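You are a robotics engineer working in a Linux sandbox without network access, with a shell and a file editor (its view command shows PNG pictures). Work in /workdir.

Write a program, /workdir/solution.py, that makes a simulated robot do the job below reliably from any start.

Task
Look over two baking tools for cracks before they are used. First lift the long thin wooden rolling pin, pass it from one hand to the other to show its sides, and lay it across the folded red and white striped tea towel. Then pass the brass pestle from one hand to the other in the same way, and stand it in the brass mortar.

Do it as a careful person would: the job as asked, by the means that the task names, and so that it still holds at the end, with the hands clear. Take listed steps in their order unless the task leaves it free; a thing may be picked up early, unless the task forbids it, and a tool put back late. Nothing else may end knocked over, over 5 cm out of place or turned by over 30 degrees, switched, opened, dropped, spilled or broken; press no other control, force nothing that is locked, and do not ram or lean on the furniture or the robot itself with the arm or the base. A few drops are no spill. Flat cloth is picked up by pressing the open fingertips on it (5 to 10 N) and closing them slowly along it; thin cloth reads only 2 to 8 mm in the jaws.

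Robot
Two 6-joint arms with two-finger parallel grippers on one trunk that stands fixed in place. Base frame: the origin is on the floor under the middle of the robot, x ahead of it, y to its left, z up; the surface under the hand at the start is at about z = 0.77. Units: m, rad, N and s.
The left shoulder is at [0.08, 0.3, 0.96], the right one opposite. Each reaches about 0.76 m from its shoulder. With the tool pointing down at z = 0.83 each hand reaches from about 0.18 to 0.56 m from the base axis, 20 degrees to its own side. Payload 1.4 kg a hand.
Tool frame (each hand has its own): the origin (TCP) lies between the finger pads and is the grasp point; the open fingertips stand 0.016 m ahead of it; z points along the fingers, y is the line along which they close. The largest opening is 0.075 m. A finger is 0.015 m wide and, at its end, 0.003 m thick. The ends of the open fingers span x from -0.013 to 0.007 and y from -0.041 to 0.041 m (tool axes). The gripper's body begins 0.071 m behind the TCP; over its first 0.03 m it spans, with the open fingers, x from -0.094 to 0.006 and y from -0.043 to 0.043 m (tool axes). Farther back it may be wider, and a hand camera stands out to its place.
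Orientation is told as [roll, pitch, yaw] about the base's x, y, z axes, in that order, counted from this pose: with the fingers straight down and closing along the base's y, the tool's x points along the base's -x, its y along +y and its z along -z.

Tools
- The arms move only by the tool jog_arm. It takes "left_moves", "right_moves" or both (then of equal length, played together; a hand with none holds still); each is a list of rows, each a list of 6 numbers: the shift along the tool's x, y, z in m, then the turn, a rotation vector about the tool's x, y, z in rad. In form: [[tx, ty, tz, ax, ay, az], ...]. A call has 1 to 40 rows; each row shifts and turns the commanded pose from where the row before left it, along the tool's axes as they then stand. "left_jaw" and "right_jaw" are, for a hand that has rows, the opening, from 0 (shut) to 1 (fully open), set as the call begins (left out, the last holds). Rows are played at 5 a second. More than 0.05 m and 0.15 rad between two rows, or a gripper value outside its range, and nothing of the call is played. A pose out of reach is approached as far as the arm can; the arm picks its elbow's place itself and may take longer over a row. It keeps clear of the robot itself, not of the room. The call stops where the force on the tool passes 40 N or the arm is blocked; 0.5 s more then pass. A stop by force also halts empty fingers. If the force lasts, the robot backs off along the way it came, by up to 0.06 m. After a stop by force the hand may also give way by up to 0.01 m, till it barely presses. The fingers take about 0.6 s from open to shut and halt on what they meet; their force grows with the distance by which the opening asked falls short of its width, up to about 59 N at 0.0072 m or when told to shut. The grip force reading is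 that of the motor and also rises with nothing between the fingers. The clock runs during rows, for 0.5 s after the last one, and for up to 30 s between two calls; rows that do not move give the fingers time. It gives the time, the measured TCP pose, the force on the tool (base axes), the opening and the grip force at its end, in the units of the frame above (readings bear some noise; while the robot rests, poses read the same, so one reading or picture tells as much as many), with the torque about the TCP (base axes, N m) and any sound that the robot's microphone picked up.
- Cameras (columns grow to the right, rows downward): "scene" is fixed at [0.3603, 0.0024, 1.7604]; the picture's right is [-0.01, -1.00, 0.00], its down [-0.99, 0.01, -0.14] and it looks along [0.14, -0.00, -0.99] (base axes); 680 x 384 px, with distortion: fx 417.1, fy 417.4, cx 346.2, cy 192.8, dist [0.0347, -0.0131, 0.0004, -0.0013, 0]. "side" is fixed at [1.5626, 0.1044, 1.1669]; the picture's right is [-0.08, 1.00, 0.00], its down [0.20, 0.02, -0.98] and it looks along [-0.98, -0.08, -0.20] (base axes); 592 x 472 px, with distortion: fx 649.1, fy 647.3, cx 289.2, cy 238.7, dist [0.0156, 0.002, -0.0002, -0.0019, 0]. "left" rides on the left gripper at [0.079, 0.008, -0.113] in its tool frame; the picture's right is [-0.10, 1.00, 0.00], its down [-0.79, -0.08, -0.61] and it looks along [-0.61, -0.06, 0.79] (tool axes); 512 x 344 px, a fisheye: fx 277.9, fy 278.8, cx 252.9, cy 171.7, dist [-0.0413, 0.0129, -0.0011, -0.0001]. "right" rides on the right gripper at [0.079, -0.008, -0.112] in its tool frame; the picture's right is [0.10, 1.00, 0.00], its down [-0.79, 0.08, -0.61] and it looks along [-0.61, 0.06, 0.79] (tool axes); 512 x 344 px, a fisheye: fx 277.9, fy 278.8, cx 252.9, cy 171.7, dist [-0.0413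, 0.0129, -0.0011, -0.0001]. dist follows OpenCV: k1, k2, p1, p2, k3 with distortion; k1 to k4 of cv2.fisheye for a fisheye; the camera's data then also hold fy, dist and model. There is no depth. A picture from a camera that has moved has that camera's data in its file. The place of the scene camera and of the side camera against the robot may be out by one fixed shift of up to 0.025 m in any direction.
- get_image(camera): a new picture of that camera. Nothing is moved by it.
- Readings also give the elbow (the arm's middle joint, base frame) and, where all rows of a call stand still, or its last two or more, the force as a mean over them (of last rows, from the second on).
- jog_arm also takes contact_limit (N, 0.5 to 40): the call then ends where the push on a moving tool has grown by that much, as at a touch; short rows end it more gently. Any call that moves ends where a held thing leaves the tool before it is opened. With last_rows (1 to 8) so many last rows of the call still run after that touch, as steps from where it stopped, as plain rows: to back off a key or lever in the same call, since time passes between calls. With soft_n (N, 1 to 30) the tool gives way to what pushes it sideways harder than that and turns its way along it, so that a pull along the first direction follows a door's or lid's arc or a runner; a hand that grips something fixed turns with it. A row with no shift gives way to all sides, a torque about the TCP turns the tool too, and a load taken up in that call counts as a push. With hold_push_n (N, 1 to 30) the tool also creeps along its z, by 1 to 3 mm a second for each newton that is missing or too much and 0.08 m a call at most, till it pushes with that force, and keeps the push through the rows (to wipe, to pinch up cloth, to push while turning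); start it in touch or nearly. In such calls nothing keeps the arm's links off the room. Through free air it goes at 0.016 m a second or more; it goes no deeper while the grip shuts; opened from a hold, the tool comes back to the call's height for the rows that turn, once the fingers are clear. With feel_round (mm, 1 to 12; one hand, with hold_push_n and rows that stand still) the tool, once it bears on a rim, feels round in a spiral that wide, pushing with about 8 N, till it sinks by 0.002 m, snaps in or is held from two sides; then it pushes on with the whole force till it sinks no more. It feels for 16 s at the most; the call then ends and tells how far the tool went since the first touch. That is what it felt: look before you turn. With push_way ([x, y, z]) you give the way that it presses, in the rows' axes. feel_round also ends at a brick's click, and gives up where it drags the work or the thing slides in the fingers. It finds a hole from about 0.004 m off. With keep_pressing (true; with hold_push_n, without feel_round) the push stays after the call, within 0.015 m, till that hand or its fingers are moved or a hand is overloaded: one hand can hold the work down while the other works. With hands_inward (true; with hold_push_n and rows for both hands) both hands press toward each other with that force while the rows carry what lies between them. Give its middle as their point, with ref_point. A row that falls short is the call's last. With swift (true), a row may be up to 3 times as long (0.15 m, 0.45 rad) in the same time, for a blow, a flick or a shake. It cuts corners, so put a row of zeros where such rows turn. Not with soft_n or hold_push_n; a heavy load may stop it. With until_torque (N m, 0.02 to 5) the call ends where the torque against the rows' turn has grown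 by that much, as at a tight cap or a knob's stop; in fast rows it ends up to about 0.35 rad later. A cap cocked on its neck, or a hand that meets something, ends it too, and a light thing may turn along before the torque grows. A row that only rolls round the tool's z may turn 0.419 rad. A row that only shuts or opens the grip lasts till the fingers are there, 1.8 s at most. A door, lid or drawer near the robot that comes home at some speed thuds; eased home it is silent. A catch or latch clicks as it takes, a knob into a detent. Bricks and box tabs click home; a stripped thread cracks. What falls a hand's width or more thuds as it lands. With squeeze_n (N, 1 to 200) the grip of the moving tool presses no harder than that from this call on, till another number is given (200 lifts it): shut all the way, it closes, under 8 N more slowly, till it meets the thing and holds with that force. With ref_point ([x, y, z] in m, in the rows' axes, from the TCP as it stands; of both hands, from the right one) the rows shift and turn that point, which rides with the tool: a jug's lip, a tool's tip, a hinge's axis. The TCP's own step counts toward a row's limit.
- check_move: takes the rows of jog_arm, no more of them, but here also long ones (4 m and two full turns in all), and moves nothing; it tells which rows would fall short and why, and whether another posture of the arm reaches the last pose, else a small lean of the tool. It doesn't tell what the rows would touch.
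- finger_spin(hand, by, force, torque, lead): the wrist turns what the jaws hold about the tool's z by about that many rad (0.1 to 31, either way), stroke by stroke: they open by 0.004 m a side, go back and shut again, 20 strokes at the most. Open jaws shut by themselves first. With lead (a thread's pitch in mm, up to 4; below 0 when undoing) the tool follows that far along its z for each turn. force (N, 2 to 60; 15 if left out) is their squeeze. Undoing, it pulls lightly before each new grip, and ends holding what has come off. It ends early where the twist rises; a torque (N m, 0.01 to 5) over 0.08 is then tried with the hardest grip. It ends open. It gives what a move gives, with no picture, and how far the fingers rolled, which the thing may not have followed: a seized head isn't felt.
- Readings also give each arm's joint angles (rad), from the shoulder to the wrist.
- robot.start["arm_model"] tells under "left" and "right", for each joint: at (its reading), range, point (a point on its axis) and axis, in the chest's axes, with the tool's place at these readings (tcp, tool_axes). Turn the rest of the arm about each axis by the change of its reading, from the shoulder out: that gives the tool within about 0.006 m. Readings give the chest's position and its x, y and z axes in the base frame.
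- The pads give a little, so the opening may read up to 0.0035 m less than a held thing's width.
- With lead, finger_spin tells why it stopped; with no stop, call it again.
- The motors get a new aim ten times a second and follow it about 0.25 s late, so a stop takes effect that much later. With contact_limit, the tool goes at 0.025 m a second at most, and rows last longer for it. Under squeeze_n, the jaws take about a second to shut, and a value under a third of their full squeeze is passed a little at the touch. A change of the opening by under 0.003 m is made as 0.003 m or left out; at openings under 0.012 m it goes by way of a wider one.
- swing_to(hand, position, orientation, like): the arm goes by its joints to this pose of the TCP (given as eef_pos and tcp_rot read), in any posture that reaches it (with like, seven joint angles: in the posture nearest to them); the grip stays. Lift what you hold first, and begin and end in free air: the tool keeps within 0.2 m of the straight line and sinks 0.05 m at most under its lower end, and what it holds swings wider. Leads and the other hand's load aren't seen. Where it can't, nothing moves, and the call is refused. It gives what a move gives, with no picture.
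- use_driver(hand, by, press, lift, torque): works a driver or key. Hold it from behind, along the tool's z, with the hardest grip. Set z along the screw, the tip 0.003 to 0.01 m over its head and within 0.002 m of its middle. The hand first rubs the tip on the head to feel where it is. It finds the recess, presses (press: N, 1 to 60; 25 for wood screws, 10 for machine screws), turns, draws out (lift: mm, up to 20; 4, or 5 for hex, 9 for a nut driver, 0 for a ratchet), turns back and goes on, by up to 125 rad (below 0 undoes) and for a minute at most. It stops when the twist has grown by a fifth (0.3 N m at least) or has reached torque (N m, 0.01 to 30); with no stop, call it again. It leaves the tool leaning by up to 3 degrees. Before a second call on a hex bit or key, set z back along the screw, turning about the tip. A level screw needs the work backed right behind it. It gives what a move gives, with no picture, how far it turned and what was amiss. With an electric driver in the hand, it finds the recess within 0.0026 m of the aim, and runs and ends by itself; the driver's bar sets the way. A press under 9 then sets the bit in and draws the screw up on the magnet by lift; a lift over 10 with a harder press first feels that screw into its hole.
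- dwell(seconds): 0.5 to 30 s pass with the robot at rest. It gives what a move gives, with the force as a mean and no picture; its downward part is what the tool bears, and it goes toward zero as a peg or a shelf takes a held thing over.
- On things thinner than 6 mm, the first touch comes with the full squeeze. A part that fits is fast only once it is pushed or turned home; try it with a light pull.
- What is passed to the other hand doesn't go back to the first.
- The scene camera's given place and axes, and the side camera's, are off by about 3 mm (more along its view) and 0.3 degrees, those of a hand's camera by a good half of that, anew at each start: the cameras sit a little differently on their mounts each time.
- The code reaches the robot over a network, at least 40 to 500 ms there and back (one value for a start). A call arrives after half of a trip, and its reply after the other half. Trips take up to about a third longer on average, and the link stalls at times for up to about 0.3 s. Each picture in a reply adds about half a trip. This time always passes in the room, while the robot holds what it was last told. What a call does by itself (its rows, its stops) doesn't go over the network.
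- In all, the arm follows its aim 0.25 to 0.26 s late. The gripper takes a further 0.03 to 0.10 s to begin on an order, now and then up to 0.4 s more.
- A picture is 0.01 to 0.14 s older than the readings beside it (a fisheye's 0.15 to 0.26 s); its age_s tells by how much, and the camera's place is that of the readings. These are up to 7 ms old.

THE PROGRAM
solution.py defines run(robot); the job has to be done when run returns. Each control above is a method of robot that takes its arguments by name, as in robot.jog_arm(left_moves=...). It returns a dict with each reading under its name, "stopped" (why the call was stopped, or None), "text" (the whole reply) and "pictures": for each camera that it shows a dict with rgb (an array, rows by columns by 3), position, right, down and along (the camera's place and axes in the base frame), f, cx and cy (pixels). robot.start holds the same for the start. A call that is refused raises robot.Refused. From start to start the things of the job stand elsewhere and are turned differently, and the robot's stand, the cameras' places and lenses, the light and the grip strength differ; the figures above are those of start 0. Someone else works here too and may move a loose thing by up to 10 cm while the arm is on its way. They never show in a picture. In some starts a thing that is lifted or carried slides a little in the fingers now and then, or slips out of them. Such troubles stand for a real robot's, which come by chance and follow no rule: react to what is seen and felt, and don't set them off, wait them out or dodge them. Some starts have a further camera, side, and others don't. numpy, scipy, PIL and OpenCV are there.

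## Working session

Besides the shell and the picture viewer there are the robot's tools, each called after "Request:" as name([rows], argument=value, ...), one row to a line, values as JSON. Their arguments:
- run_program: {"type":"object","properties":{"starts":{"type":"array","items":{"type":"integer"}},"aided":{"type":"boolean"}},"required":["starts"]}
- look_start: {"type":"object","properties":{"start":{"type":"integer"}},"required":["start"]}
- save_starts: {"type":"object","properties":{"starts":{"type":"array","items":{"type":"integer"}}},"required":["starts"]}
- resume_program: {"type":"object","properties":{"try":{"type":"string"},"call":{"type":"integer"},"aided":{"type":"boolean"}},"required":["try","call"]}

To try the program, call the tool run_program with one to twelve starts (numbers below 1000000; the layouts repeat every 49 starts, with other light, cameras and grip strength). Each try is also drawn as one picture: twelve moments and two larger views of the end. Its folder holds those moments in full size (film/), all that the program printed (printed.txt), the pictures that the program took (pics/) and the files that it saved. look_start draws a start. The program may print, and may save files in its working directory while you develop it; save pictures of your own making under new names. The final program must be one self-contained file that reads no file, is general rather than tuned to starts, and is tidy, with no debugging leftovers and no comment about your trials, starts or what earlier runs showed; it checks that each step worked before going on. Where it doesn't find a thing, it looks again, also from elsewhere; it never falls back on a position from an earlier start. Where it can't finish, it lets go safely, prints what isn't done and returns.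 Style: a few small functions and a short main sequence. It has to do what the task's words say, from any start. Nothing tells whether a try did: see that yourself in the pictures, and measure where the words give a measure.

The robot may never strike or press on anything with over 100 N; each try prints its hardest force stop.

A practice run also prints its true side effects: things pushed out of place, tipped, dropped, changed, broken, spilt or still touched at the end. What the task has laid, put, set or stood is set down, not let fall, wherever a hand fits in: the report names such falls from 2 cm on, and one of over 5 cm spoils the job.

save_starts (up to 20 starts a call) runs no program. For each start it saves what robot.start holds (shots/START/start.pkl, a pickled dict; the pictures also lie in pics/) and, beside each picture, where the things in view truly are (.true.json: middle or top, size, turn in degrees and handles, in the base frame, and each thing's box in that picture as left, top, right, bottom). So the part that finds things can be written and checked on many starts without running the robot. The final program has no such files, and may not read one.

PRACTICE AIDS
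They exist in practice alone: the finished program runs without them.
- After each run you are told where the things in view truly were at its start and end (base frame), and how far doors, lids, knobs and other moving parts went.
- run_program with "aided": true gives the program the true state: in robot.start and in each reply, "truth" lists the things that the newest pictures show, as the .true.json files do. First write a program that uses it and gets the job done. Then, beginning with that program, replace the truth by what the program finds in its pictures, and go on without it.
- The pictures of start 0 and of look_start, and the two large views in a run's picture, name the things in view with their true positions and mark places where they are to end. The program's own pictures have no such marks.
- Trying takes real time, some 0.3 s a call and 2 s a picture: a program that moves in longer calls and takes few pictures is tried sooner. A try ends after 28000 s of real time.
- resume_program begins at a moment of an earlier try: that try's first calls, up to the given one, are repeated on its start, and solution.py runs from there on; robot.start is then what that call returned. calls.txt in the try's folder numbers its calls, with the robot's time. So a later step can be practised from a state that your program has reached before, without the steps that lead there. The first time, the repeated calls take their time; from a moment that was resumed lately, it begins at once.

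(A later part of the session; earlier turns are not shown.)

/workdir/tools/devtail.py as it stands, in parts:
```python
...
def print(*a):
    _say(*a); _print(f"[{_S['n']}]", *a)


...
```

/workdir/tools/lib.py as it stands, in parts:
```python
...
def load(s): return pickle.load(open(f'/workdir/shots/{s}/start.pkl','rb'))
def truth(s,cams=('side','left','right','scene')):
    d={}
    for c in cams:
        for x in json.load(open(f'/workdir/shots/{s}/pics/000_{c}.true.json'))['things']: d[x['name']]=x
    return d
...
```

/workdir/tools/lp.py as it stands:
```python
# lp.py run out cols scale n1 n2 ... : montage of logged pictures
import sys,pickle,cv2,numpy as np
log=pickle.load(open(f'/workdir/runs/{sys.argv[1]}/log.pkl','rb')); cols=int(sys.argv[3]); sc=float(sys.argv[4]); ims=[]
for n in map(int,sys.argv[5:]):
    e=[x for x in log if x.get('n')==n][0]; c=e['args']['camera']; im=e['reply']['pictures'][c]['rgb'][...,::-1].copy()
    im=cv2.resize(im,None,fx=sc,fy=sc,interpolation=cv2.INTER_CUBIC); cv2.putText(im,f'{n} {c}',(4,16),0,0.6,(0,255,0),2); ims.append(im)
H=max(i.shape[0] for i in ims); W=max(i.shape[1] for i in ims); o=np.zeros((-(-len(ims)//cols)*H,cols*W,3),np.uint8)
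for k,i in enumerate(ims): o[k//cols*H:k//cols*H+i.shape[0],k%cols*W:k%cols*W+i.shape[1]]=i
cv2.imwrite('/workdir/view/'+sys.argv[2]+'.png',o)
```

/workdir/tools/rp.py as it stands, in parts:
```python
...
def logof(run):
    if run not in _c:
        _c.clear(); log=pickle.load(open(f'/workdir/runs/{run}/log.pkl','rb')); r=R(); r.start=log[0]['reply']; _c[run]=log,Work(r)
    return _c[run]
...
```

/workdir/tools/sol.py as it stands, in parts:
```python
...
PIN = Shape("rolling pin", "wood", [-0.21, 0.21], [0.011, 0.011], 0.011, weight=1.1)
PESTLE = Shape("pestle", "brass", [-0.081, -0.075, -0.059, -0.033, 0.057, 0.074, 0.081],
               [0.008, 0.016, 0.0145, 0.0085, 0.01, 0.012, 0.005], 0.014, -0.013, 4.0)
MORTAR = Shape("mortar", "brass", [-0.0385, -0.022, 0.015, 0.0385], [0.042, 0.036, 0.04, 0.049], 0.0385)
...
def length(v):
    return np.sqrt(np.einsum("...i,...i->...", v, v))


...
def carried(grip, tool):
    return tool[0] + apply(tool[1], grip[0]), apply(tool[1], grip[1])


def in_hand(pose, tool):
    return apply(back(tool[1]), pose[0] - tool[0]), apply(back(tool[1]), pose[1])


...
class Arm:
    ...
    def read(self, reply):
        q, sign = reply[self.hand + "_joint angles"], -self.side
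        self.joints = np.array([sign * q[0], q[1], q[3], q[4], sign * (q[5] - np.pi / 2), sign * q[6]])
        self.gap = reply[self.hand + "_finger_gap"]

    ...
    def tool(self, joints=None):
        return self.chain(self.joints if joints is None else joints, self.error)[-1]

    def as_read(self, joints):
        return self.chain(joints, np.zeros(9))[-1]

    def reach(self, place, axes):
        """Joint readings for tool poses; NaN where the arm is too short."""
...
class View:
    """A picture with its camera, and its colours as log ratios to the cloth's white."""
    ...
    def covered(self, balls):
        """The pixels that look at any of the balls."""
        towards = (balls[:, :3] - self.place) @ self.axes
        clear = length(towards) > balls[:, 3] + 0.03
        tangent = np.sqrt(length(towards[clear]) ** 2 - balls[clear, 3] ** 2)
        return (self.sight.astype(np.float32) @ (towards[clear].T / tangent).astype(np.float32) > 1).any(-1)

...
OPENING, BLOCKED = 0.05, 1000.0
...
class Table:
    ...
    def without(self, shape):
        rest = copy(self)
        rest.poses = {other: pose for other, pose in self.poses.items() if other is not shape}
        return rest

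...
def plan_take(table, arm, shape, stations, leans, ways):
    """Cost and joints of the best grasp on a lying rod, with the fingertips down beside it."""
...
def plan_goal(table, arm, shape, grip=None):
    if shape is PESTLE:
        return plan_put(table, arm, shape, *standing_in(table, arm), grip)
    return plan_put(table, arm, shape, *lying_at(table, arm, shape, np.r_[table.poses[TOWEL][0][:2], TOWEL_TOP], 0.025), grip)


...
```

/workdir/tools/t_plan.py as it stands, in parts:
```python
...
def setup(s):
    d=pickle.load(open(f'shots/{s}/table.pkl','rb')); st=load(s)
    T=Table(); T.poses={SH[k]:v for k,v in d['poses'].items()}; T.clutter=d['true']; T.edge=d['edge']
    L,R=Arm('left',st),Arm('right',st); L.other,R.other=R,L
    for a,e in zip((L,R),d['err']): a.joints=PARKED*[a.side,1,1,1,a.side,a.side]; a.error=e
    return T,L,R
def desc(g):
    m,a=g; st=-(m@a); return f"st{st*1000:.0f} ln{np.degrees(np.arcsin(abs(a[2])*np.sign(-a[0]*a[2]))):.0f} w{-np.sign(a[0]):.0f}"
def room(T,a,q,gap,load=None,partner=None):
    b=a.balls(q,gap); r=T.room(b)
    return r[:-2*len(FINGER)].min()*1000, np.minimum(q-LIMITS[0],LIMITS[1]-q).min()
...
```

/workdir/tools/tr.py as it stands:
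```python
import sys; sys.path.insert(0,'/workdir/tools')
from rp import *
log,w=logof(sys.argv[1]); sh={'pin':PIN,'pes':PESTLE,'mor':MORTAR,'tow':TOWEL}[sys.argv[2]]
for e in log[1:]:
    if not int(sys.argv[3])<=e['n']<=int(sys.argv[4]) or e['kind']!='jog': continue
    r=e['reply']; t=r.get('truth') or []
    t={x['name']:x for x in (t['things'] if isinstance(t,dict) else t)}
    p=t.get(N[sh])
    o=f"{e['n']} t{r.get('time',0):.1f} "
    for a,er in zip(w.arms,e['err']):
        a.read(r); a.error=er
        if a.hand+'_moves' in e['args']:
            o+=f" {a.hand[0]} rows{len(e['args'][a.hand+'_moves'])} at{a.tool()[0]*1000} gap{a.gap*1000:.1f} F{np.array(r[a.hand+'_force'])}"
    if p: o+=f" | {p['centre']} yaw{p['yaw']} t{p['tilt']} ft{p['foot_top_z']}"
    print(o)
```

View /workdir/view/a.png

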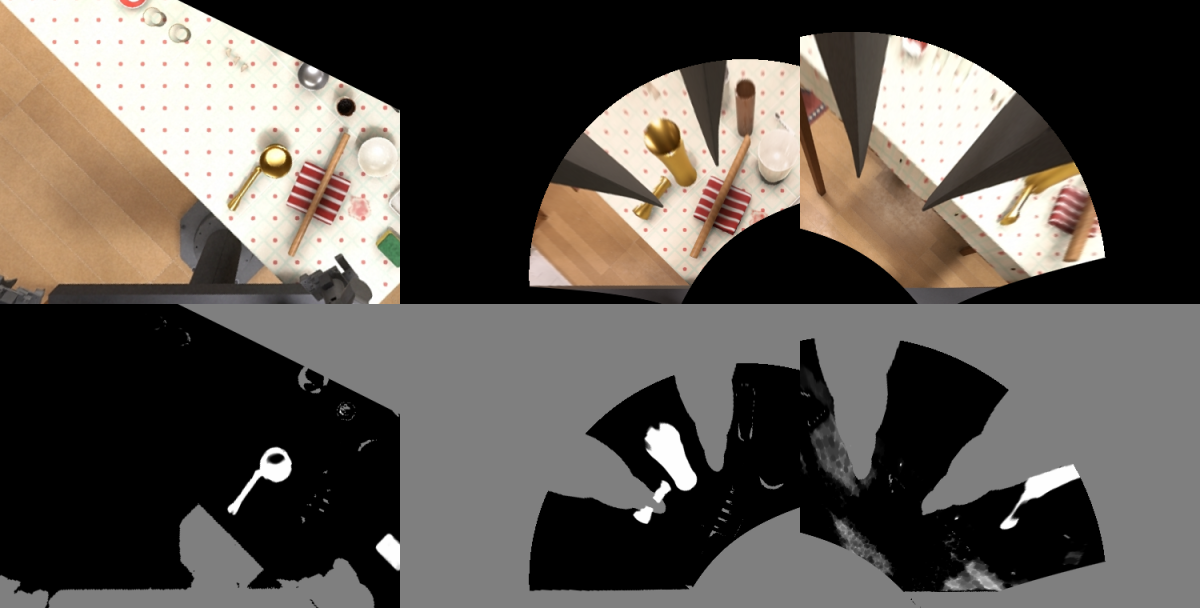

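```bash
cd /workdir && export OMP_NUM_THREADS=1; grep -n "" runs/011_start6/dev.txt | grep "\[ *\(7[0-9]\|8[0-9]\|9[0-9]\|10[01]\) " | cut -d: -f2- | cut -c1-200; python tools/tr.py 011_start6 pes 79 101; python tools/lp.py 011_start6 a 3 0.85 85 86 87 95 96 97; cat > /tmp/b.py <<'E'
import sys; sys.path.insert(0,'/workdir/tools')
from sol import *
from lib import load,truth
np.set_printoptions(precision=2,suppress=True,linewidth=200)
for s in range(0,60,3):
    st=load(s); t=truth(s); o=str(s)
    for c in ('scene','left'):
        v=View(st['pictures'][c]); hue=v.red/np.maximum(v.yellow,.01)
        for n,r in (('brass mortar',.04),('sponge',.03)):
            if n in t:
                m=v.covered(np.r_[t[n]['centre'],r][None])&(v.yellow>0.2)
                if m.sum()>100: o+=f" {c[0]}{n[:3]}{np.percentile(hue[m],[2,50,98])}"
    print(o)
E
python /tmp/b.py
```

```text
[ 70 152.4] slide left miss[ 0.1  0.6 -4.3][0.1 0.5 0.5] F[ 9.  -2.3 -3.3]
[ 70 152.4] plan_goal right 12.7 st37 ln5.1 w1 off[0. 0. 0.]
[ 70 152.4] plan_route left to[517. -83. 907.] worst0.0
[ 71 156.9] plan_route right to[ 515. -162.  945.] worst0.0
[ 73 161.1] register [ 2.2  1.1 -3.2][0.5 0.1 0. ]
[ 74 161.1] register [ 1.9 -6.8 -0.7][-0.4 -0.1 -0.4]
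[ 75 161.1] fit pes m0.94
[ 75 161.1] check_grip left gap17.7 st-31 ln46.3 w1 off[5.8 3.1 5.4] pes[ 537 -106  890]h-52 s-5.0 err[ 4.9 -3.4 -2.2] tilt94
[ 76 165.0] slide right miss[ 2.7 -3.6 -0.3][-0.3 -0.1 -0.3] F[-2.4 -0.2  0.6]
[ 78 168.8] slide right miss[ 1.4  0.1 -1.4][-0.   0.2  0. ] F[-4.6 -1.7  0. ]
[ 79 170.8] clasp right gap19.4 st39 ln5.2 w1 off[-0.2 -0.  -1.9] pes[ 538 -106  892]h-52 s-4.9 err[ 6.9 -2.9 -1. ] tilt94
[ 81 175.5] slide left miss[3.4 1.  6.4][-0.4 -0.6  0.3] F[-7.2  1.9 -2.2]
[ 81 175.5] plan_route left to[308. 402. 967.] worst0.0
[ 82 179.9] plan_goal right 8.3 st39 ln5.2 w1 off[-0.2 -0.  -1.9]
[ 82 179.9] plan_route right to[769. -39. 997.] worst0.8
[ 83 185.9] plan_route left to[ 626.  127. 1001.] worst0.0
[ 85 189.9] register none
[ 86 189.9] register [-4.7 -2.2  0.9][-0.2 -0.2 -0. ]
[ 87 189.9] fit pes m0.92
[ 87 189.9] check_grip right gap19.0 st47 ln-1.6 w1 off[  0.3  -1.7 -11.2] pes[770 -47 965]h-160 s81.9 err[ 5.3 -3.9 -4.9] tilt10
[ 87 189.9] find mor[789 -36 805] err[ 3.1 -3.2 -2.6] tilt0
[ 87 189.9] check_place 3.8 mor[789 -36 805] err[ 3.1 -3.2 -2.6] tilt0
[ 87 189.9] plan_goal right 19.9 st47 ln-1.6 w1 off[  0.3  -1.7 -11.2]
[ 89 195.9] slide right miss[ 1.5 -1.4  1.6][-0.1  0.3  0.2] F[ 2.   1.3 -4.1]
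[ 93 204.0] slide right miss[-0.1 -0.8  3.7][ 0.3 -1.1 -0.1] F[-7.4 -2.7 -0.3]
[ 94 207.2] touch_down miss[  1.5  -2.  -11.8] F[ 0.8 -0.2 -0.5] right gap19.0 st47 ln-1.6 w1 off[  0.3  -1.7 -11.2] pes[775 -44 856]h-161 s84.2 err[19.7 -3.  -9.2] tilt9
[ 95 207.2] register none
[ 96 207.2] register [-2.4 -0.8 -0.3][-0.  -0.2  0.1]
[ 97 207.2] fit pes m0.90
[ 97 207.2] check_grip right gap19.0 st53 ln-0.3 w1 off[  0.1  -1.7 -14.5] pes[771 -45 850]h-162 s85.5 err[ 15.9  -4.5 -14.8] tilt9
[ 97 207.2] find mor[785 -39 805] err[ 3.4 -4.9 -2.8] tilt0
[ 97 207.2] check_place 5.5 mor[785 -39 805] err[ 3.4 -4.9 -2.8] tilt0
[101 216.7] slide right miss[  3.   -1.5 -10.5][-0.4  1.1 -0.1] F[-4.5 -2.3  0.3]
[101 216.7] plan_route left to[306. 398. 965.] worst0.0
79 t170.8  r rows5 at[ 563.1 -135.6  887.3] gap19.4 F[-3.3 -1.   1.4] | [0.521, -0.111, 0.893] yaw-153.0 t94 ft[0.865, 0.92]
80 t172.8  l rows5 at[520.6 -86.3 913.2] gap49.7 F[ 1.7 -0.3 -2. ] | [0.524, -0.112, 0.882] yaw-146.0 t89 ft[0.859, 0.905]
81 t175.5  l rows9 at[535.9 -41.1 985.2] gap49.7 F[-7.2  1.9 -2.2] | [0.523, -0.112, 0.882] yaw-146.0 t89 ft[0.858, 0.905]
82 t179.9  l rows19 at[305.6 402.2 964.5] gap74.7 F[3.7 0.4 1.7] | [0.523, -0.112, 0.881] yaw-146.0 t89 ft[0.857, 0.904]
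83 t185.9  r rows25 at[ 774.   -45.3 1018.9] gap19.0 F[6.7 1.6 0.7] | [0.755, -0.051, 0.975] yaw-52.0 t11 ft[0.892, 1.059]
84 t189.9  l rows16 at[ 631.2  127.  1005.7] gap74.7 F[-13.3   3.7  -5.2] | [0.754, -0.051, 0.97] yaw-52.0 t10 ft[0.886, 1.053]
88 t194.3  r rows7 at[769.7 -45.9 992.3] gap19.0 F[-3.3 -0.2 -4.6] | [0.745, -0.052, 0.948] yaw-51.0 t5 ft[0.866, 1.031]
89 t195.9  r rows5 at[ 768.4  -43.1 1006.4] gap19.0 F[ 2.   1.3 -4.1] | [0.746, -0.05, 0.962] yaw-50.0 t6 ft[0.879, 1.044]
90 t199.0  r rows11 at[782.  -41.1 916. ] gap19.0 F[11.6  3.7 -6.8] | [0.755, -0.047, 0.939] yaw-51.0 t14 ft[0.856, 1.023]
91 t200.7  r rows5 at[780.1 -40.1 944.5] gap19.0 F[-18.5  -5.1   0.2] | [0.744, -0.051, 0.904] yaw-51.0 t10 ft[0.821, 0.988]
92 t202.4  r rows6 at[779.4 -38.  935.6] gap19.0 F[-14.1  -5.5   0.5] | [0.746, -0.05, 0.895] yaw-50.0 t9 ft[0.812, 0.978]
93 t204.0  r rows5 at[778.8 -38.9 924.4] gap19.0 F[-7.4 -2.7 -0.3] | [0.747, -0.049, 0.884] yaw-51.0 t9 ft[0.801, 0.968]
94 t207.2  r rows13 at[780.4 -40.1 903.9] gap19.0 F[ 0.8 -0.2 -0.5] | [0.745, -0.049, 0.865] yaw-50.0 t9 ft[0.782, 0.948]
98 t210.8  r rows5 at[780.7 -40.1 902.6] gap50.1 F[ 3.8  2.6 -1.6] | [0.745, -0.049, 0.865] yaw-50.0 t9 ft[0.782, 0.948]
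99 t213.4  r rows9 at[721.6 -67.6 986.3] gap50.1 F[-8.9 -3.5  0.9] | [0.745, -0.049, 0.865] yaw-50.0 t9 ft[0.782, 0.948]
100 t215.0  r rows5 at[725.8 -64.  952.1] gap50.1 F[-9.6 -3.6  1.3] | [0.745, -0.049, 0.865] yaw-50.0 t9 ft[0.782, 0.948]
101 t216.7  r rows5 at[727.5 -63.2 959. ] gap50.1 F[-4.5 -2.3  0.3] | [0.745, -0.049, 0.865] yaw-50.0 t9 ft[0.782, 0.948]
0 sbra[0.3  0.37 0.5 ] sspo[-2.   -1.85  0.13] lbra[0.27 0.32 0.6 ]
3 sbra[0.29 0.37 0.41] lbra[0.23 0.31 0.4 ]
6 sbra[0.29 0.36 0.54] sspo[-2.01 -1.9   0.25] lbra[0.26 0.31 0.46]
9 sbra[0.32 0.39 0.52] lbra[0.19 0.29 0.38]
12 sbra[0.32 0.39 0.46] lbra[0.28 0.32 0.52]
15 sbra[0.31 0.4  0.55] sspo[-2.07 -1.79  0.24] lbra[0.28 0.33 0.52]
18 sbra[0.31 0.39 0.49] lbra[0.28 0.36 0.58]
21 sbra[0.28 0.36 0.55] sspo[-2.29 -2.   -1.19]
24 sbra[0.3  0.37 0.41] lbra[0.24 0.28 0.47]
27 sbra[0.31 0.39 0.77] lbra[0.22 0.27 0.39]
30 sbra[0.29 0.37 0.4 ] lbra[0.27 0.31 0.5 ]
33 sbra[0.31 0.39 0.56] sspo[-2.28 -2.11 -1.94] lbra[0.3  0.34 0.57]
36 sbra[0.31 0.38 0.57] lbra[0.34 0.42 0.76]
39 sbra[0.31 0.39 0.43] lbra[0.28 0.31 0.43]
42 sbra[0.3  0.37 0.53] lbra[0.26 0.31 0.48]
45 sbra[0.29 0.36 0.5 ] lbra[0.31 0.35 0.59]
48 sbra[0.31 0.38 0.42] sspo[-2.   -1.38  0.23] lbra[0.29 0.34 0.61]
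51 sbra[0.28 0.36 0.42]
54 sbra[0.3  0.38 0.52] lbra[0.26 0.29 0.47]
57 sbra[0.28 0.37 0.47] lbra[0.3  0.34 0.48]
```

View /workdir/view/a.png

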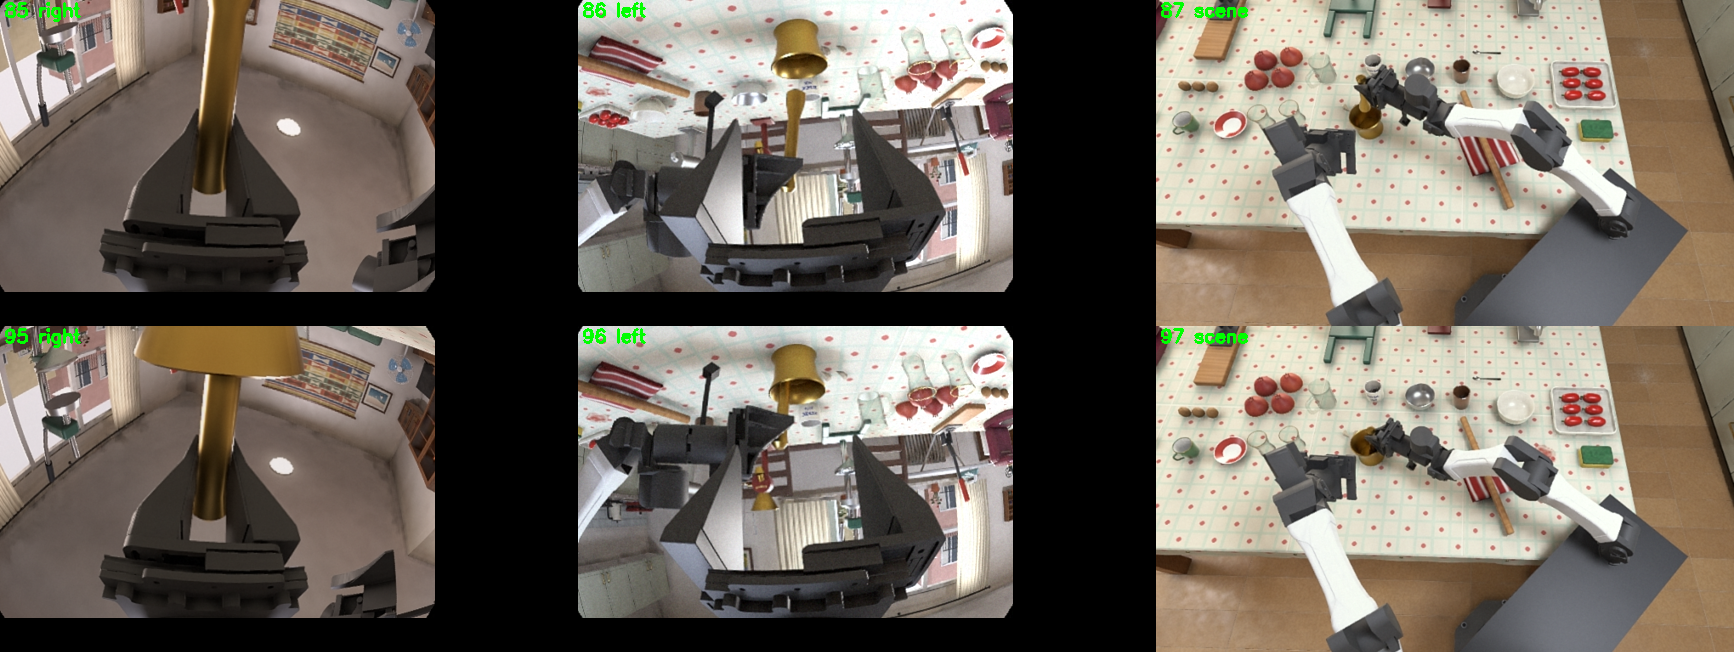

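```bash
cd /workdir && export OMP_NUM_THREADS=1; python tools/tr.py 011_start6 mor 88 99 | cut -d'|' -f2; cat > /tmp/b.py <<'E'
import sys; sys.path.insert(0,'/workdir/tools')
from rp import *
np.set_printoptions(precision=3,suppress=True,linewidth=200)
log,w=logof('011_start6'); a=w.arms[1]
for e in log[1:]:
    if e['kind']=='jog' and 88<=e['n']<=101:
        a.read(e['reply']); a.error=np.zeros(9); aim=e['aim'][1]
        print(e['n'],a.joints,'aim',aim[0],a.reach(*aim),'read',a.as_read(a.joints)[0],e['reply']['right_ft_torque'],e['reply']['text'][:100].split('time')[0].strip(), list(e['reply'].keys())[-3:])
print(log[-1]['err'])
e=[x for x in log if x.get('n')==90][0]; print(e['reply']['text'][:1500])
E
python /tmp/b.py; python tools/tr.py 011_start21 pes 66 84; grep -v "plan_route\|register" runs/011_start21/dev.txt | tail -22 | cut -c1-200
```

```text
 [0.776, -0.041, 0.808] yaw45.0 t0 ft[0.77, 0.847]
 [0.776, -0.041, 0.808] yaw45.0 t0 ft[0.77, 0.847]
 [0.776, -0.041, 0.808] yaw45.0 t0 ft[0.77, 0.847]
 [0.774, -0.041, 0.808] yaw45.0 t0 ft[0.77, 0.847]
 [0.774, -0.041, 0.808] yaw45.0 t0 ft[0.77, 0.847]
 [0.774, -0.041, 0.808] yaw46.0 t0 ft[0.77, 0.847]
 [0.771, -0.042, 0.808] yaw46.0 t0 ft[0.77, 0.847]
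 [0.771, -0.042, 0.808] yaw46.0 t0 ft[0.77, 0.847]
 [0.771, -0.042, 0.808] yaw46.0 t0 ft[0.77, 0.847]
88 [ 0.321  1.25   0.635 -0.227 -0.042  0.065] aim [ 0.775 -0.046  1.027] [ 0.327  1.18   0.64  -0.304 -0.046  0.063] read [ 0.776 -0.052  0.96 ] [0.01, -0.07, 0.0]  ['chest position', 'chest axes', 'truth']
89 [ 0.323  1.237  0.62  -0.215 -0.051  0.065] aim [ 0.773 -0.042  1.039] [ 0.333  1.169  0.635 -0.308 -0.047  0.062] read [ 0.775 -0.049  0.974] [0.02, 0.02, -0.01]  ['chest position', 'chest axes', 'truth']
90 [ 0.321  1.522  0.4   -0.278 -0.046  0.065] aim [ 0.791 -0.042  0.943] [ 0.327  1.442  0.461 -0.396 -0.042  0.063] read [ 0.788 -0.047  0.884] [-0.05, 0.18, -0.01]  ['chest position', 'chest axes', 'truth']
91 [ 0.323  1.433  0.517 -0.356 -0.046  0.065] aim [ 0.788 -0.039  0.947] [ 0.332  1.403  0.528 -0.433 -0.04   0.062] read [ 0.787 -0.046  0.912] [0.07, -0.08, 0.02]  ['chest position', 'chest axes', 'truth']
92 [ 0.326  1.45   0.515 -0.368 -0.046  0.063] aim [ 0.786 -0.037  0.924] [ 0.336  1.421  0.544 -0.425 -0.038  0.061] read [ 0.786 -0.044  0.903] [0.13, -0.21, 0.0]  ['chest position', 'chest axes', 'truth']
93 [ 0.326  1.457  0.527 -0.368 -0.042  0.063] aim [ 0.784 -0.038  0.909] [ 0.336  1.432  0.544 -0.396 -0.036  0.062] read [ 0.785 -0.045  0.892] [0.14, -0.3, 0.05]  ['chest position', 'chest axes', 'truth']
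94 [ 0.323  1.527  0.469 -0.384 -0.046  0.063] aim [ 0.785 -0.045  0.876] [ 0.326  1.497  0.509 -0.389 -0.042  0.063] read [ 0.787 -0.046  0.871] [0.04, -0.24, -0.06]  ['chest position', 'chest axes', 'truth']
98 [ 0.323  1.536  0.452 -0.372 -0.046  0.061] aim [ 0.785 -0.045  0.876] [ 0.326  1.497  0.509 -0.389 -0.042  0.063] read [ 0.787 -0.046  0.87 ] [0.02, -0.05, 0.02]  ['chest position', 'chest axes', 'truth']
99 [ 0.311  0.969  1.286 -0.672 -0.053  0.061] aim [ 0.728 -0.069  0.94 ] [ 0.317  0.997  1.262 -0.647 -0.052  0.061] read [ 0.728 -0.073  0.954] [0.06, -0.12, 0.0]  ['chest position', 'chest axes', 'truth']
100 [ 0.314  1.03   1.241 -0.618 -0.053  0.061] aim [ 0.73  -0.063  0.924] [ 0.324  1.037  1.222 -0.614 -0.05   0.062] read [ 0.73 -0.07  0.92] [-0.01, 0.01, 0.03]  ['chest position', 'chest axes', 'truth']
101 [ 0.314  1.03   1.229 -0.623 -0.054  0.061] aim [ 0.73  -0.061  0.941] [ 0.328  1.014  1.23  -0.636 -0.048  0.062] read [ 0.732 -0.07   0.927] [0.0, -0.02, 0.03]  ['chest position', 'chest axes', 'truth']
[array([ 0.011,  0.006, -0.022,  0.091, -0.005, -0.032,  0.023,  0.004, -0.008]), array([ 0.015, -0.009,  0.007, -0.112,  0.021, -0.049, -0.01 ,  0.008,  0.003])]
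time: 199.0
left_eef_pos: [0.6191, 0.1118, 1.0218]
left_tcp_rot: [0.112, -0.827, -0.937]
left_force: [-6.6, 1.7, -2.5]
left_ft_torque: [-0.02, -0.11, -0.03]
left_finger_gap: 0.0747
left_gripper_force: 0.0
left_joint angles: [0.25, 0.843, 0.0, 0.627, 0.915, 1.183, -0.482]
left_elbow: [0.27, 0.246, 1.135]
right_eef_pos: [0.7878, -0.0465, 0.8842]
right_tcp_rot: [0.749, -1.473, -0.384]
right_force: [11.6, 3.7, -6.8]
right_ft_torque: [-0.05, 0.18, -0.01]
right_finger_gap: 0.019
right_gripper_force: 54.9
right_joint angles: [0.321, 1.522, 0.0, 0.4, -0.278, 1.525, 0.065]
right_elbow: [0.329, -0.2101, 0.973]
right joints allow a turn about the tool's z of: [0.698, -1.396]
chest position: [-0.0, 0.0001, 0.96]
chest axes: [[1.0, 0.0, -0.0001], [0.0, 1.0, 0.0], [0.0001, 0.0, 1.0]]
66 t153.2  l rows12 at[ 547.2  256.6 1018.3] gap74.9 F[-4.2  0.9 -1.3] | [0.691, 0.117, 0.966] yaw-48.0 t1 ft[0.884, 1.047]
70 t157.1  r rows6 at[ 695.5  103.3 1007.5] gap18.6 F[-6.  -3.5 -1.6] | [0.694, 0.116, 0.967] yaw-48.0 t1 ft[0.886, 1.049]
71 t158.7  r rows5 at[697.5 103.2 996.9] gap18.6 F[ 7.9  5.1 -1.6] | [0.696, 0.117, 0.957] yaw-49.0 t0 ft[0.876, 1.038]
72 t161.5  r rows11 at[706.5 109.5 926.3] gap18.6 F[-8.7 -5.2 -1.2] | [0.705, 0.122, 0.885] yaw-49.0 t0 ft[0.804, 0.966]
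73 t163.2  r rows5 at[704.8 108.7 907.8] gap18.6 F[ 3.   1.3 -2.2] | [0.703, 0.121, 0.867] yaw-49.0 t1 ft[0.786, 0.949]
74 t167.2  r rows17 at[704.7 108.8 902.7] gap18.6 F[-6.9 -3.9  1.3] | [0.703, 0.121, 0.865] yaw-49.0 t1 ft[0.784, 0.946]
78 t171.8  r rows5 at[705.  108.9 904.4] gap49.4 F[0.1 0.7 0.1] | [0.702, 0.12, 0.865] yaw-49.0 t0 ft[0.784, 0.946]
79 t174.4  r rows9 at[633.5  65.3 931.7] gap49.4 F[ 4.9  3.9 -2.8] | [0.702, 0.12, 0.865] yaw-49.0 t0 ft[0.784, 0.946]
80 t177.5  l rows12 at[291.6 390.6 968.8] gap74.9 F[3.7 0.6 2.4] | [0.702, 0.12, 0.865] yaw-49.0 t0 ft[0.784, 0.946]
81 t182.6  r rows22 at[ 289.6 -408.4  967.8] gap74.6 F[ 2.  -0.9  2. ] | [0.702, 0.12, 0.865] yaw-49.0 t0 ft[0.784, 0.946]
[ 50 112.5] plan_goal right 3.1 st36 ln1.6 w1 off[-0.  0.  0.]
[ 55 120.9] fit pes m0.95
[ 55 120.9] check_grip left gap17.9 st-21 ln28.2 w1 off[1.9 0.7 3.5] pes[527 -16 904]h-18 s10.7 err[ 1.6 -0.4  0.1] tilt79
[ 56 124.7] slide right miss[-1.4 -0.6  1.3][0.1 0.2 0. ] F[ 1.  -0.3  1.5]
[ 60 131.8] slide right miss[-1.5 -0.2 -4.8][-0.1  0.5 -0.2] F[-2.1 -1.5  0. ]
[ 61 133.8] clasp right gap18.6 st34 ln1.3 w1 off[-0.   0.  -1.6] pes[527 -17 902]h-18 s10.1 err[ 1.9 -0.6 -0.8] tilt80
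[ 63 138.8] slide left miss[ 0.7  0.5 -3.7][0.1 0.2 0.1] F[-4.1 -0.1 -3.7]
[ 64 142.6] plan_goal right 3.8 st34 ln1.3 w1 off[-0.   0.  -1.6]
[ 69 153.2] fit pes m0.96
[ 69 153.2] check_grip right gap18.6 st37 ln2.9 w1 off[-0.3  2.1 -6. ] pes[686 105 970]h24 s89.6 err[ 1.6 -2.1  3.6] tilt1
[ 69 153.2] find mor[707 112 807] err[ 1.2 -1.4 -1.3] tilt0
[ 69 153.2] check_place 1.7 mor[707 112 807] err[ 1.2 -1.4 -1.3] tilt0
[ 69 153.2] plan_goal right 5.2 st37 ln2.9 w1 off[-0.3  2.1 -6. ]
[ 71 158.7] slide right miss[ 1.2 -0.2  2.5][ 0.5 -0.6 -0.1] F[ 7.9  5.1 -1.6]
[ 73 163.2] slide right miss[-0.4 -0.2 -2.2][-0.1  0.2 -0. ] F[ 3.   1.3 -2.2]
[ 74 167.2] touch_down miss[-0.4 -0.2 -2.3] F[-6.9 -3.9  1.3] right gap18.6 st37 ln2.9 w1 off[-0.3  2.1 -6. ] pes[698 107 866]h16 s89.6 err[ 1.8 -3.6  0.7] tilt1
[ 77 167.2] fit pes m0.95
[ 77 167.2] check_grip right gap18.6 st37 ln0.6 w1 off[-0.   3.3 -6. ] pes[699 109 865]h-158 s88.1 err[ 2.6 -2.   0.3] tilt1
[ 77 167.2] find mor[707 112 807] err[ 1.3 -1.5 -1.3] tilt0
[ 77 167.2] check_place 0.1 mor[707 112 807] err[ 1.3 -1.5 -1.3] tilt0
[ 79 174.4] slide right miss[-0.6 -1.4 -8.6][-0.5  0.8  0.1] F[ 4.9  3.9 -2.8]
[ 84 182.6] find mor[706 114 807] err[ 0.3 -0.1 -0.9] tilt0 | tea[ 605 -168  778]h15 s0.0 err[-13.5  -0.3   0.5] tilt0 | rol[ 603 -167  797]h-165 s0.1 err[ 1.4  0.5 -0.4] tilt81 | pes[701 106 864]h155
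```

```bash
cd /workdir && export OMP_NUM_THREADS=1; cat > /tmp/b.py <<'E'
import sys; sys.path.insert(0,'/workdir/tools')
from t_plan import *
for s in range(49):
    T,L,R=setup(s); o=f'{s:2d} pes{T.poses[PESTLE][0][:2]} h{np.degrees(np.arctan2(*T.poses[PESTLE][1][1::-1])):.0f} mor{T.poses[MORTAR][0][:2]}'
    T.poses.pop(PIN); rest=T.without(PESTLE)
    for a in (L,R):
        c,q=plan_take(T,a,PESTLE,(-0.028,-0.004),(-0.2,1.2),(-1,1))
        if c<100:
            g=in_hand(T.poses[PESTLE],a.tool(q)); c2,q2,g2=plan_goal(rest,a.other,PESTLE); p=carried(g2,a.other.tool(q2))
            o+=f" | {a.hand[0]} {c:.0f} {desc(g)} r%.0f sl%.2f"%room(T,a,q,OPENING)+f" goal {c2:.0f} off{length((p[0]-T.poses[MORTAR][0])[:2])*1000:.0f} sl%.2f"%room(T,a.other,q2,OPENING)[1]
    print(o,flush=True)
E
python /tmp/b.py
```

```text
 0 pes[0.68 0.13] h-52 mor[ 0.66 -0.02] | l 4 st-20 ln42 w1 r27 sl0.26 goal 2 off0 sl0.88
 1 pes[0.71 0.07] h-52 mor[ 0.76 -0.15] | l 6 st-23 ln46 w1 r20 sl0.22 goal 2 off0 sl0.71
 2 pes[0.61 0.07] h-52 mor[ 0.69 -0.03] | l 4 st-19 ln33 w1 r40 sl0.46 goal 2 off0 sl0.88
 3 pes[0.7  0.07] h-52 mor[ 0.73 -0.11] | l 7 st-24 ln46 w1 r19 sl0.20 goal 2 off0 sl0.71
 4 pes[0.43 0.12] h38 mor[0.54 0.2 ] | l 4 st-19 ln29 w1 r57 sl0.91 goal 2 off0 sl0.84 | r 4 st-19 ln31 w1 r54 sl0.87 goal 2 off0 sl0.58
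 5 pes[0.66 0.02] h-52 mor[ 0.71 -0.18] | l 4 st-20 ln40 w1 r33 sl0.27 goal 2 off0 sl0.63
 6 pes[0.71 0.07] h-52 mor[ 0.79 -0.03] | l 5 st-21 ln44 w1 r23 sl0.24 goal 6 off8 sl0.19
 7 pes[0.44 0.23] h-7 mor[0.56 0.21] | l 3 st-19 ln29 w1 r58 sl0.83 goal 2 off0 sl0.59 | r 21 st-30 ln49 w1 r17 sl0.14 goal 1 off0 sl0.27
 8 pes[0.61 0.04] h-52 mor[ 0.68 -0.06] | l 4 st-19 ln32 w1 r45 sl0.64 goal 2 off0 sl0.55
 9 pes[0.68 0.03] h-52 mor[ 0.76 -0.07] | l 5 st-21 ln44 w1 r23 sl0.24 goal 2 off0 sl0.72
10 pes[0.67 0.04] h-52 mor[ 0.66 -0.11] | l 4 st-20 ln41 w1 r30 sl0.27 goal 2 off0 sl0.38
11 pes[0.66 0.  ] h-52 mor[ 0.74 -0.1 ] | l 4 st-21 ln44 w1 r24 sl0.25 goal 2 off0 sl0.71
12 pes[0.61 0.03] h-52 mor[ 0.68 -0.17] | l 4 st-19 ln32 w1 r50 sl0.65 goal 2 off0 sl0.53
13 pes[0.43 0.11] h38 mor[0.53 0.19] | l 4 st-19 ln29 w1 r57 sl0.87 goal 2 off0 sl0.83 | r 4 st-19 ln30 w1 r56 sl0.89 goal 2 off0 sl0.58
14 pes[0.45 0.14] h38 mor[0.55 0.22] | l 4 st-19 ln29 w1 r57 sl0.86 goal 2 off0 sl0.77 | r 4 st-19 ln31 w1 r47 sl0.79 goal 2 off0 sl0.62
15 pes[0.72 0.06] h-52 mor[ 0.8  -0.05] | l 5 st-22 ln45 w1 r22 sl0.23 goal 2 off0 sl0.32
16 pes[0.65 0.03] h-52 mor[ 0.7  -0.17] | l 4 st-20 ln41 w1 r31 sl0.27 goal 2 off0 sl0.91
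17 pes[0.54 0.15] h-7 mor[0.64 0.03] | l 4 st-19 ln30 w1 r57 sl1.20 goal 2 off0 sl0.86 | r 8 st-24 ln46 w1 r21 sl0.20 goal 2 off0 sl0.90
18 pes[0.68 0.13] h-52 mor[0.63 0.03] | l 5 st-21 ln44 w1 r23 sl0.24 goal 2 off0 sl0.89
19 pes[ 0.63 -0.03] h-52 mor[ 0.61 -0.17] | l 4 st-20 ln39 w1 r34 sl0.28 goal 2 off0 sl0.28
20 pes[0.71 0.14] h-52 mor[0.67 0.02] | l 6 st-23 ln46 w1 r20 sl0.22 goal 2 off0 sl0.89
21 pes[0.54 0.23] h-7 mor[0.71 0.11] | l 3 st-19 ln30 w1 r57 sl1.32 goal 3 off4 sl0.20
22 pes[0.66 0.12] h-52 mor[ 0.72 -0.09] | l 4 st-20 ln39 w1 r32 sl0.28 goal 2 off0 sl0.88
23 pes[0.65 0.09] h-52 mor[ 0.68 -0.12] | l 4 st-19 ln38 w1 r33 sl0.28 goal 2 off0 sl0.88
24 pes[0.66 0.04] h-52 mor[ 0.74 -0.18] | l 4 st-20 ln44 w1 r24 sl0.26 goal 2 off0 sl0.85
25 pes[0.62 0.08] h-52 mor[ 0.56 -0.03] | l 4 st-19 ln34 w1 r41 sl0.47 goal 2 off0 sl0.28
26 pes[0.54 0.23] h-7 mor[0.69 0.1 ] | l 3 st-19 ln30 w1 r57 sl1.25 goal 2 off0 sl0.48
27 pes[0.72 0.06] h-52 mor[ 0.7  -0.08] | l 13 st-28 ln49 w1 r13 sl0.18 goal 2 off0 sl0.87
28 pes[0.69 0.11] h-52 mor[ 0.74 -0.07] | l 4 st-21 ln44 w1 r24 sl0.25 goal 2 off0 sl0.65
29 pes[0.68 0.13] h-52 mor[ 0.64 -0.03] | l 7 st-23 ln46 w1 r20 sl0.21 goal 2 off0 sl0.71
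30 pes[0.69 0.06] h-52 mor[ 0.68 -0.14] | l 5 st-22 ln45 w1 r22 sl0.23 goal 2 off0 sl0.73
31 pes[ 0.61 -0.02] h-52 mor[ 0.69 -0.12] | l 4 st-19 ln35 w1 r34 sl0.29 goal 2 off0 sl0.93
32 pes[0.58 0.11] h-52 mor[0.65 0.01] | l 3 st-19 ln31 w1 r48 sl0.76 goal 2 off0 sl0.83
33 pes[ 0.62 -0.02] h-52 mor[ 0.64 -0.24] | l 4 st-19 ln38 w1 r33 sl0.29 goal 2 off0 sl0.29
34 pes[ 0.7  -0.02] h-52 mor[ 0.63 -0.13] | l 13 st-28 ln50 w1 r11 sl0.17 goal 2 off0 sl0.29
35 pes[0.55 0.16] h-7 mor[0.76 0.03] | l 4 st-19 ln30 w1 r57 sl1.31 goal 2 off0 sl0.36 | r 9 st-25 ln46 w1 r20 sl0.20 goal 2 off0 sl0.51
36 pes[0.45 0.15] h38 mor[0.55 0.22] | l 4 st-19 ln29 w1 r57 sl0.86 goal 2 off0 sl0.84 | r 4 st-19 ln31 w1 r52 sl0.90 goal 2 off0 sl0.63
37 pes[ 0.71 -0.02] h-52 mor[ 0.69 -0.15] | l 12 st-28 ln49 w1 r12 sl0.17 goal 2 off0 sl0.71
38 pes[0.67 0.01] h-52 mor[ 0.74 -0.09] | l 4 st-20 ln42 w1 r29 sl0.27 goal 2 off0 sl0.79
39 pes[0.65 0.1 ] h-52 mor[ 0.66 -0.08] | l 4 st-19 ln36 w1 r35 sl0.28 goal 2 off0 sl0.36
40 pes[0.65 0.11] h-52 mor[0.73 0.01] | l 4 st-19 ln34 w1 r39 sl0.29 goal 2 off0 sl0.54
41 pes[0.62 0.07] h-52 mor[ 0.67 -0.14] | l 4 st-19 ln35 w1 r31 sl0.29 goal 2 off0 sl0.60
42 pes[0.68 0.03] h-52 mor[ 0.75 -0.07] | l 5 st-22 ln45 w1 r22 sl0.24 goal 2 off0 sl0.68
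43 pes[0.56 0.13] h-7 mor[0.69 0.11] | l 3 st-19 ln30 w1 r57 sl1.26 goal 2 off0 sl0.59 | r 7 st-23 ln45 w1 r22 sl0.21 goal 2 off0 sl0.60
44 pes[0.68 0.14] h-52 mor[ 0.71 -0.04] | l 4 st-21 ln44 w1 r24 sl0.25 goal 2 off0 sl0.77
45 pes[0.66 0.09] h-52 mor[ 0.73 -0.02] | l 4 st-19 ln38 w1 r32 sl0.29 goal 2 off0 sl0.49
46 pes[0.68 0.15] h-52 mor[ 0.69 -0.05] | l 5 st-21 ln44 w1 r23 sl0.24 goal 2 off0 sl0.58
47 pes[0.63 0.05] h-52 mor[ 0.69 -0.15] | l 4 st-19 ln33 w1 r40 sl0.43 goal 2 off0 sl0.68
48 pes[0.65 0.02] h-52 mor[ 0.73 -0.08] | l 4 st-20 ln44 w1 r24 sl0.26 goal 2 off0 sl0.78
```

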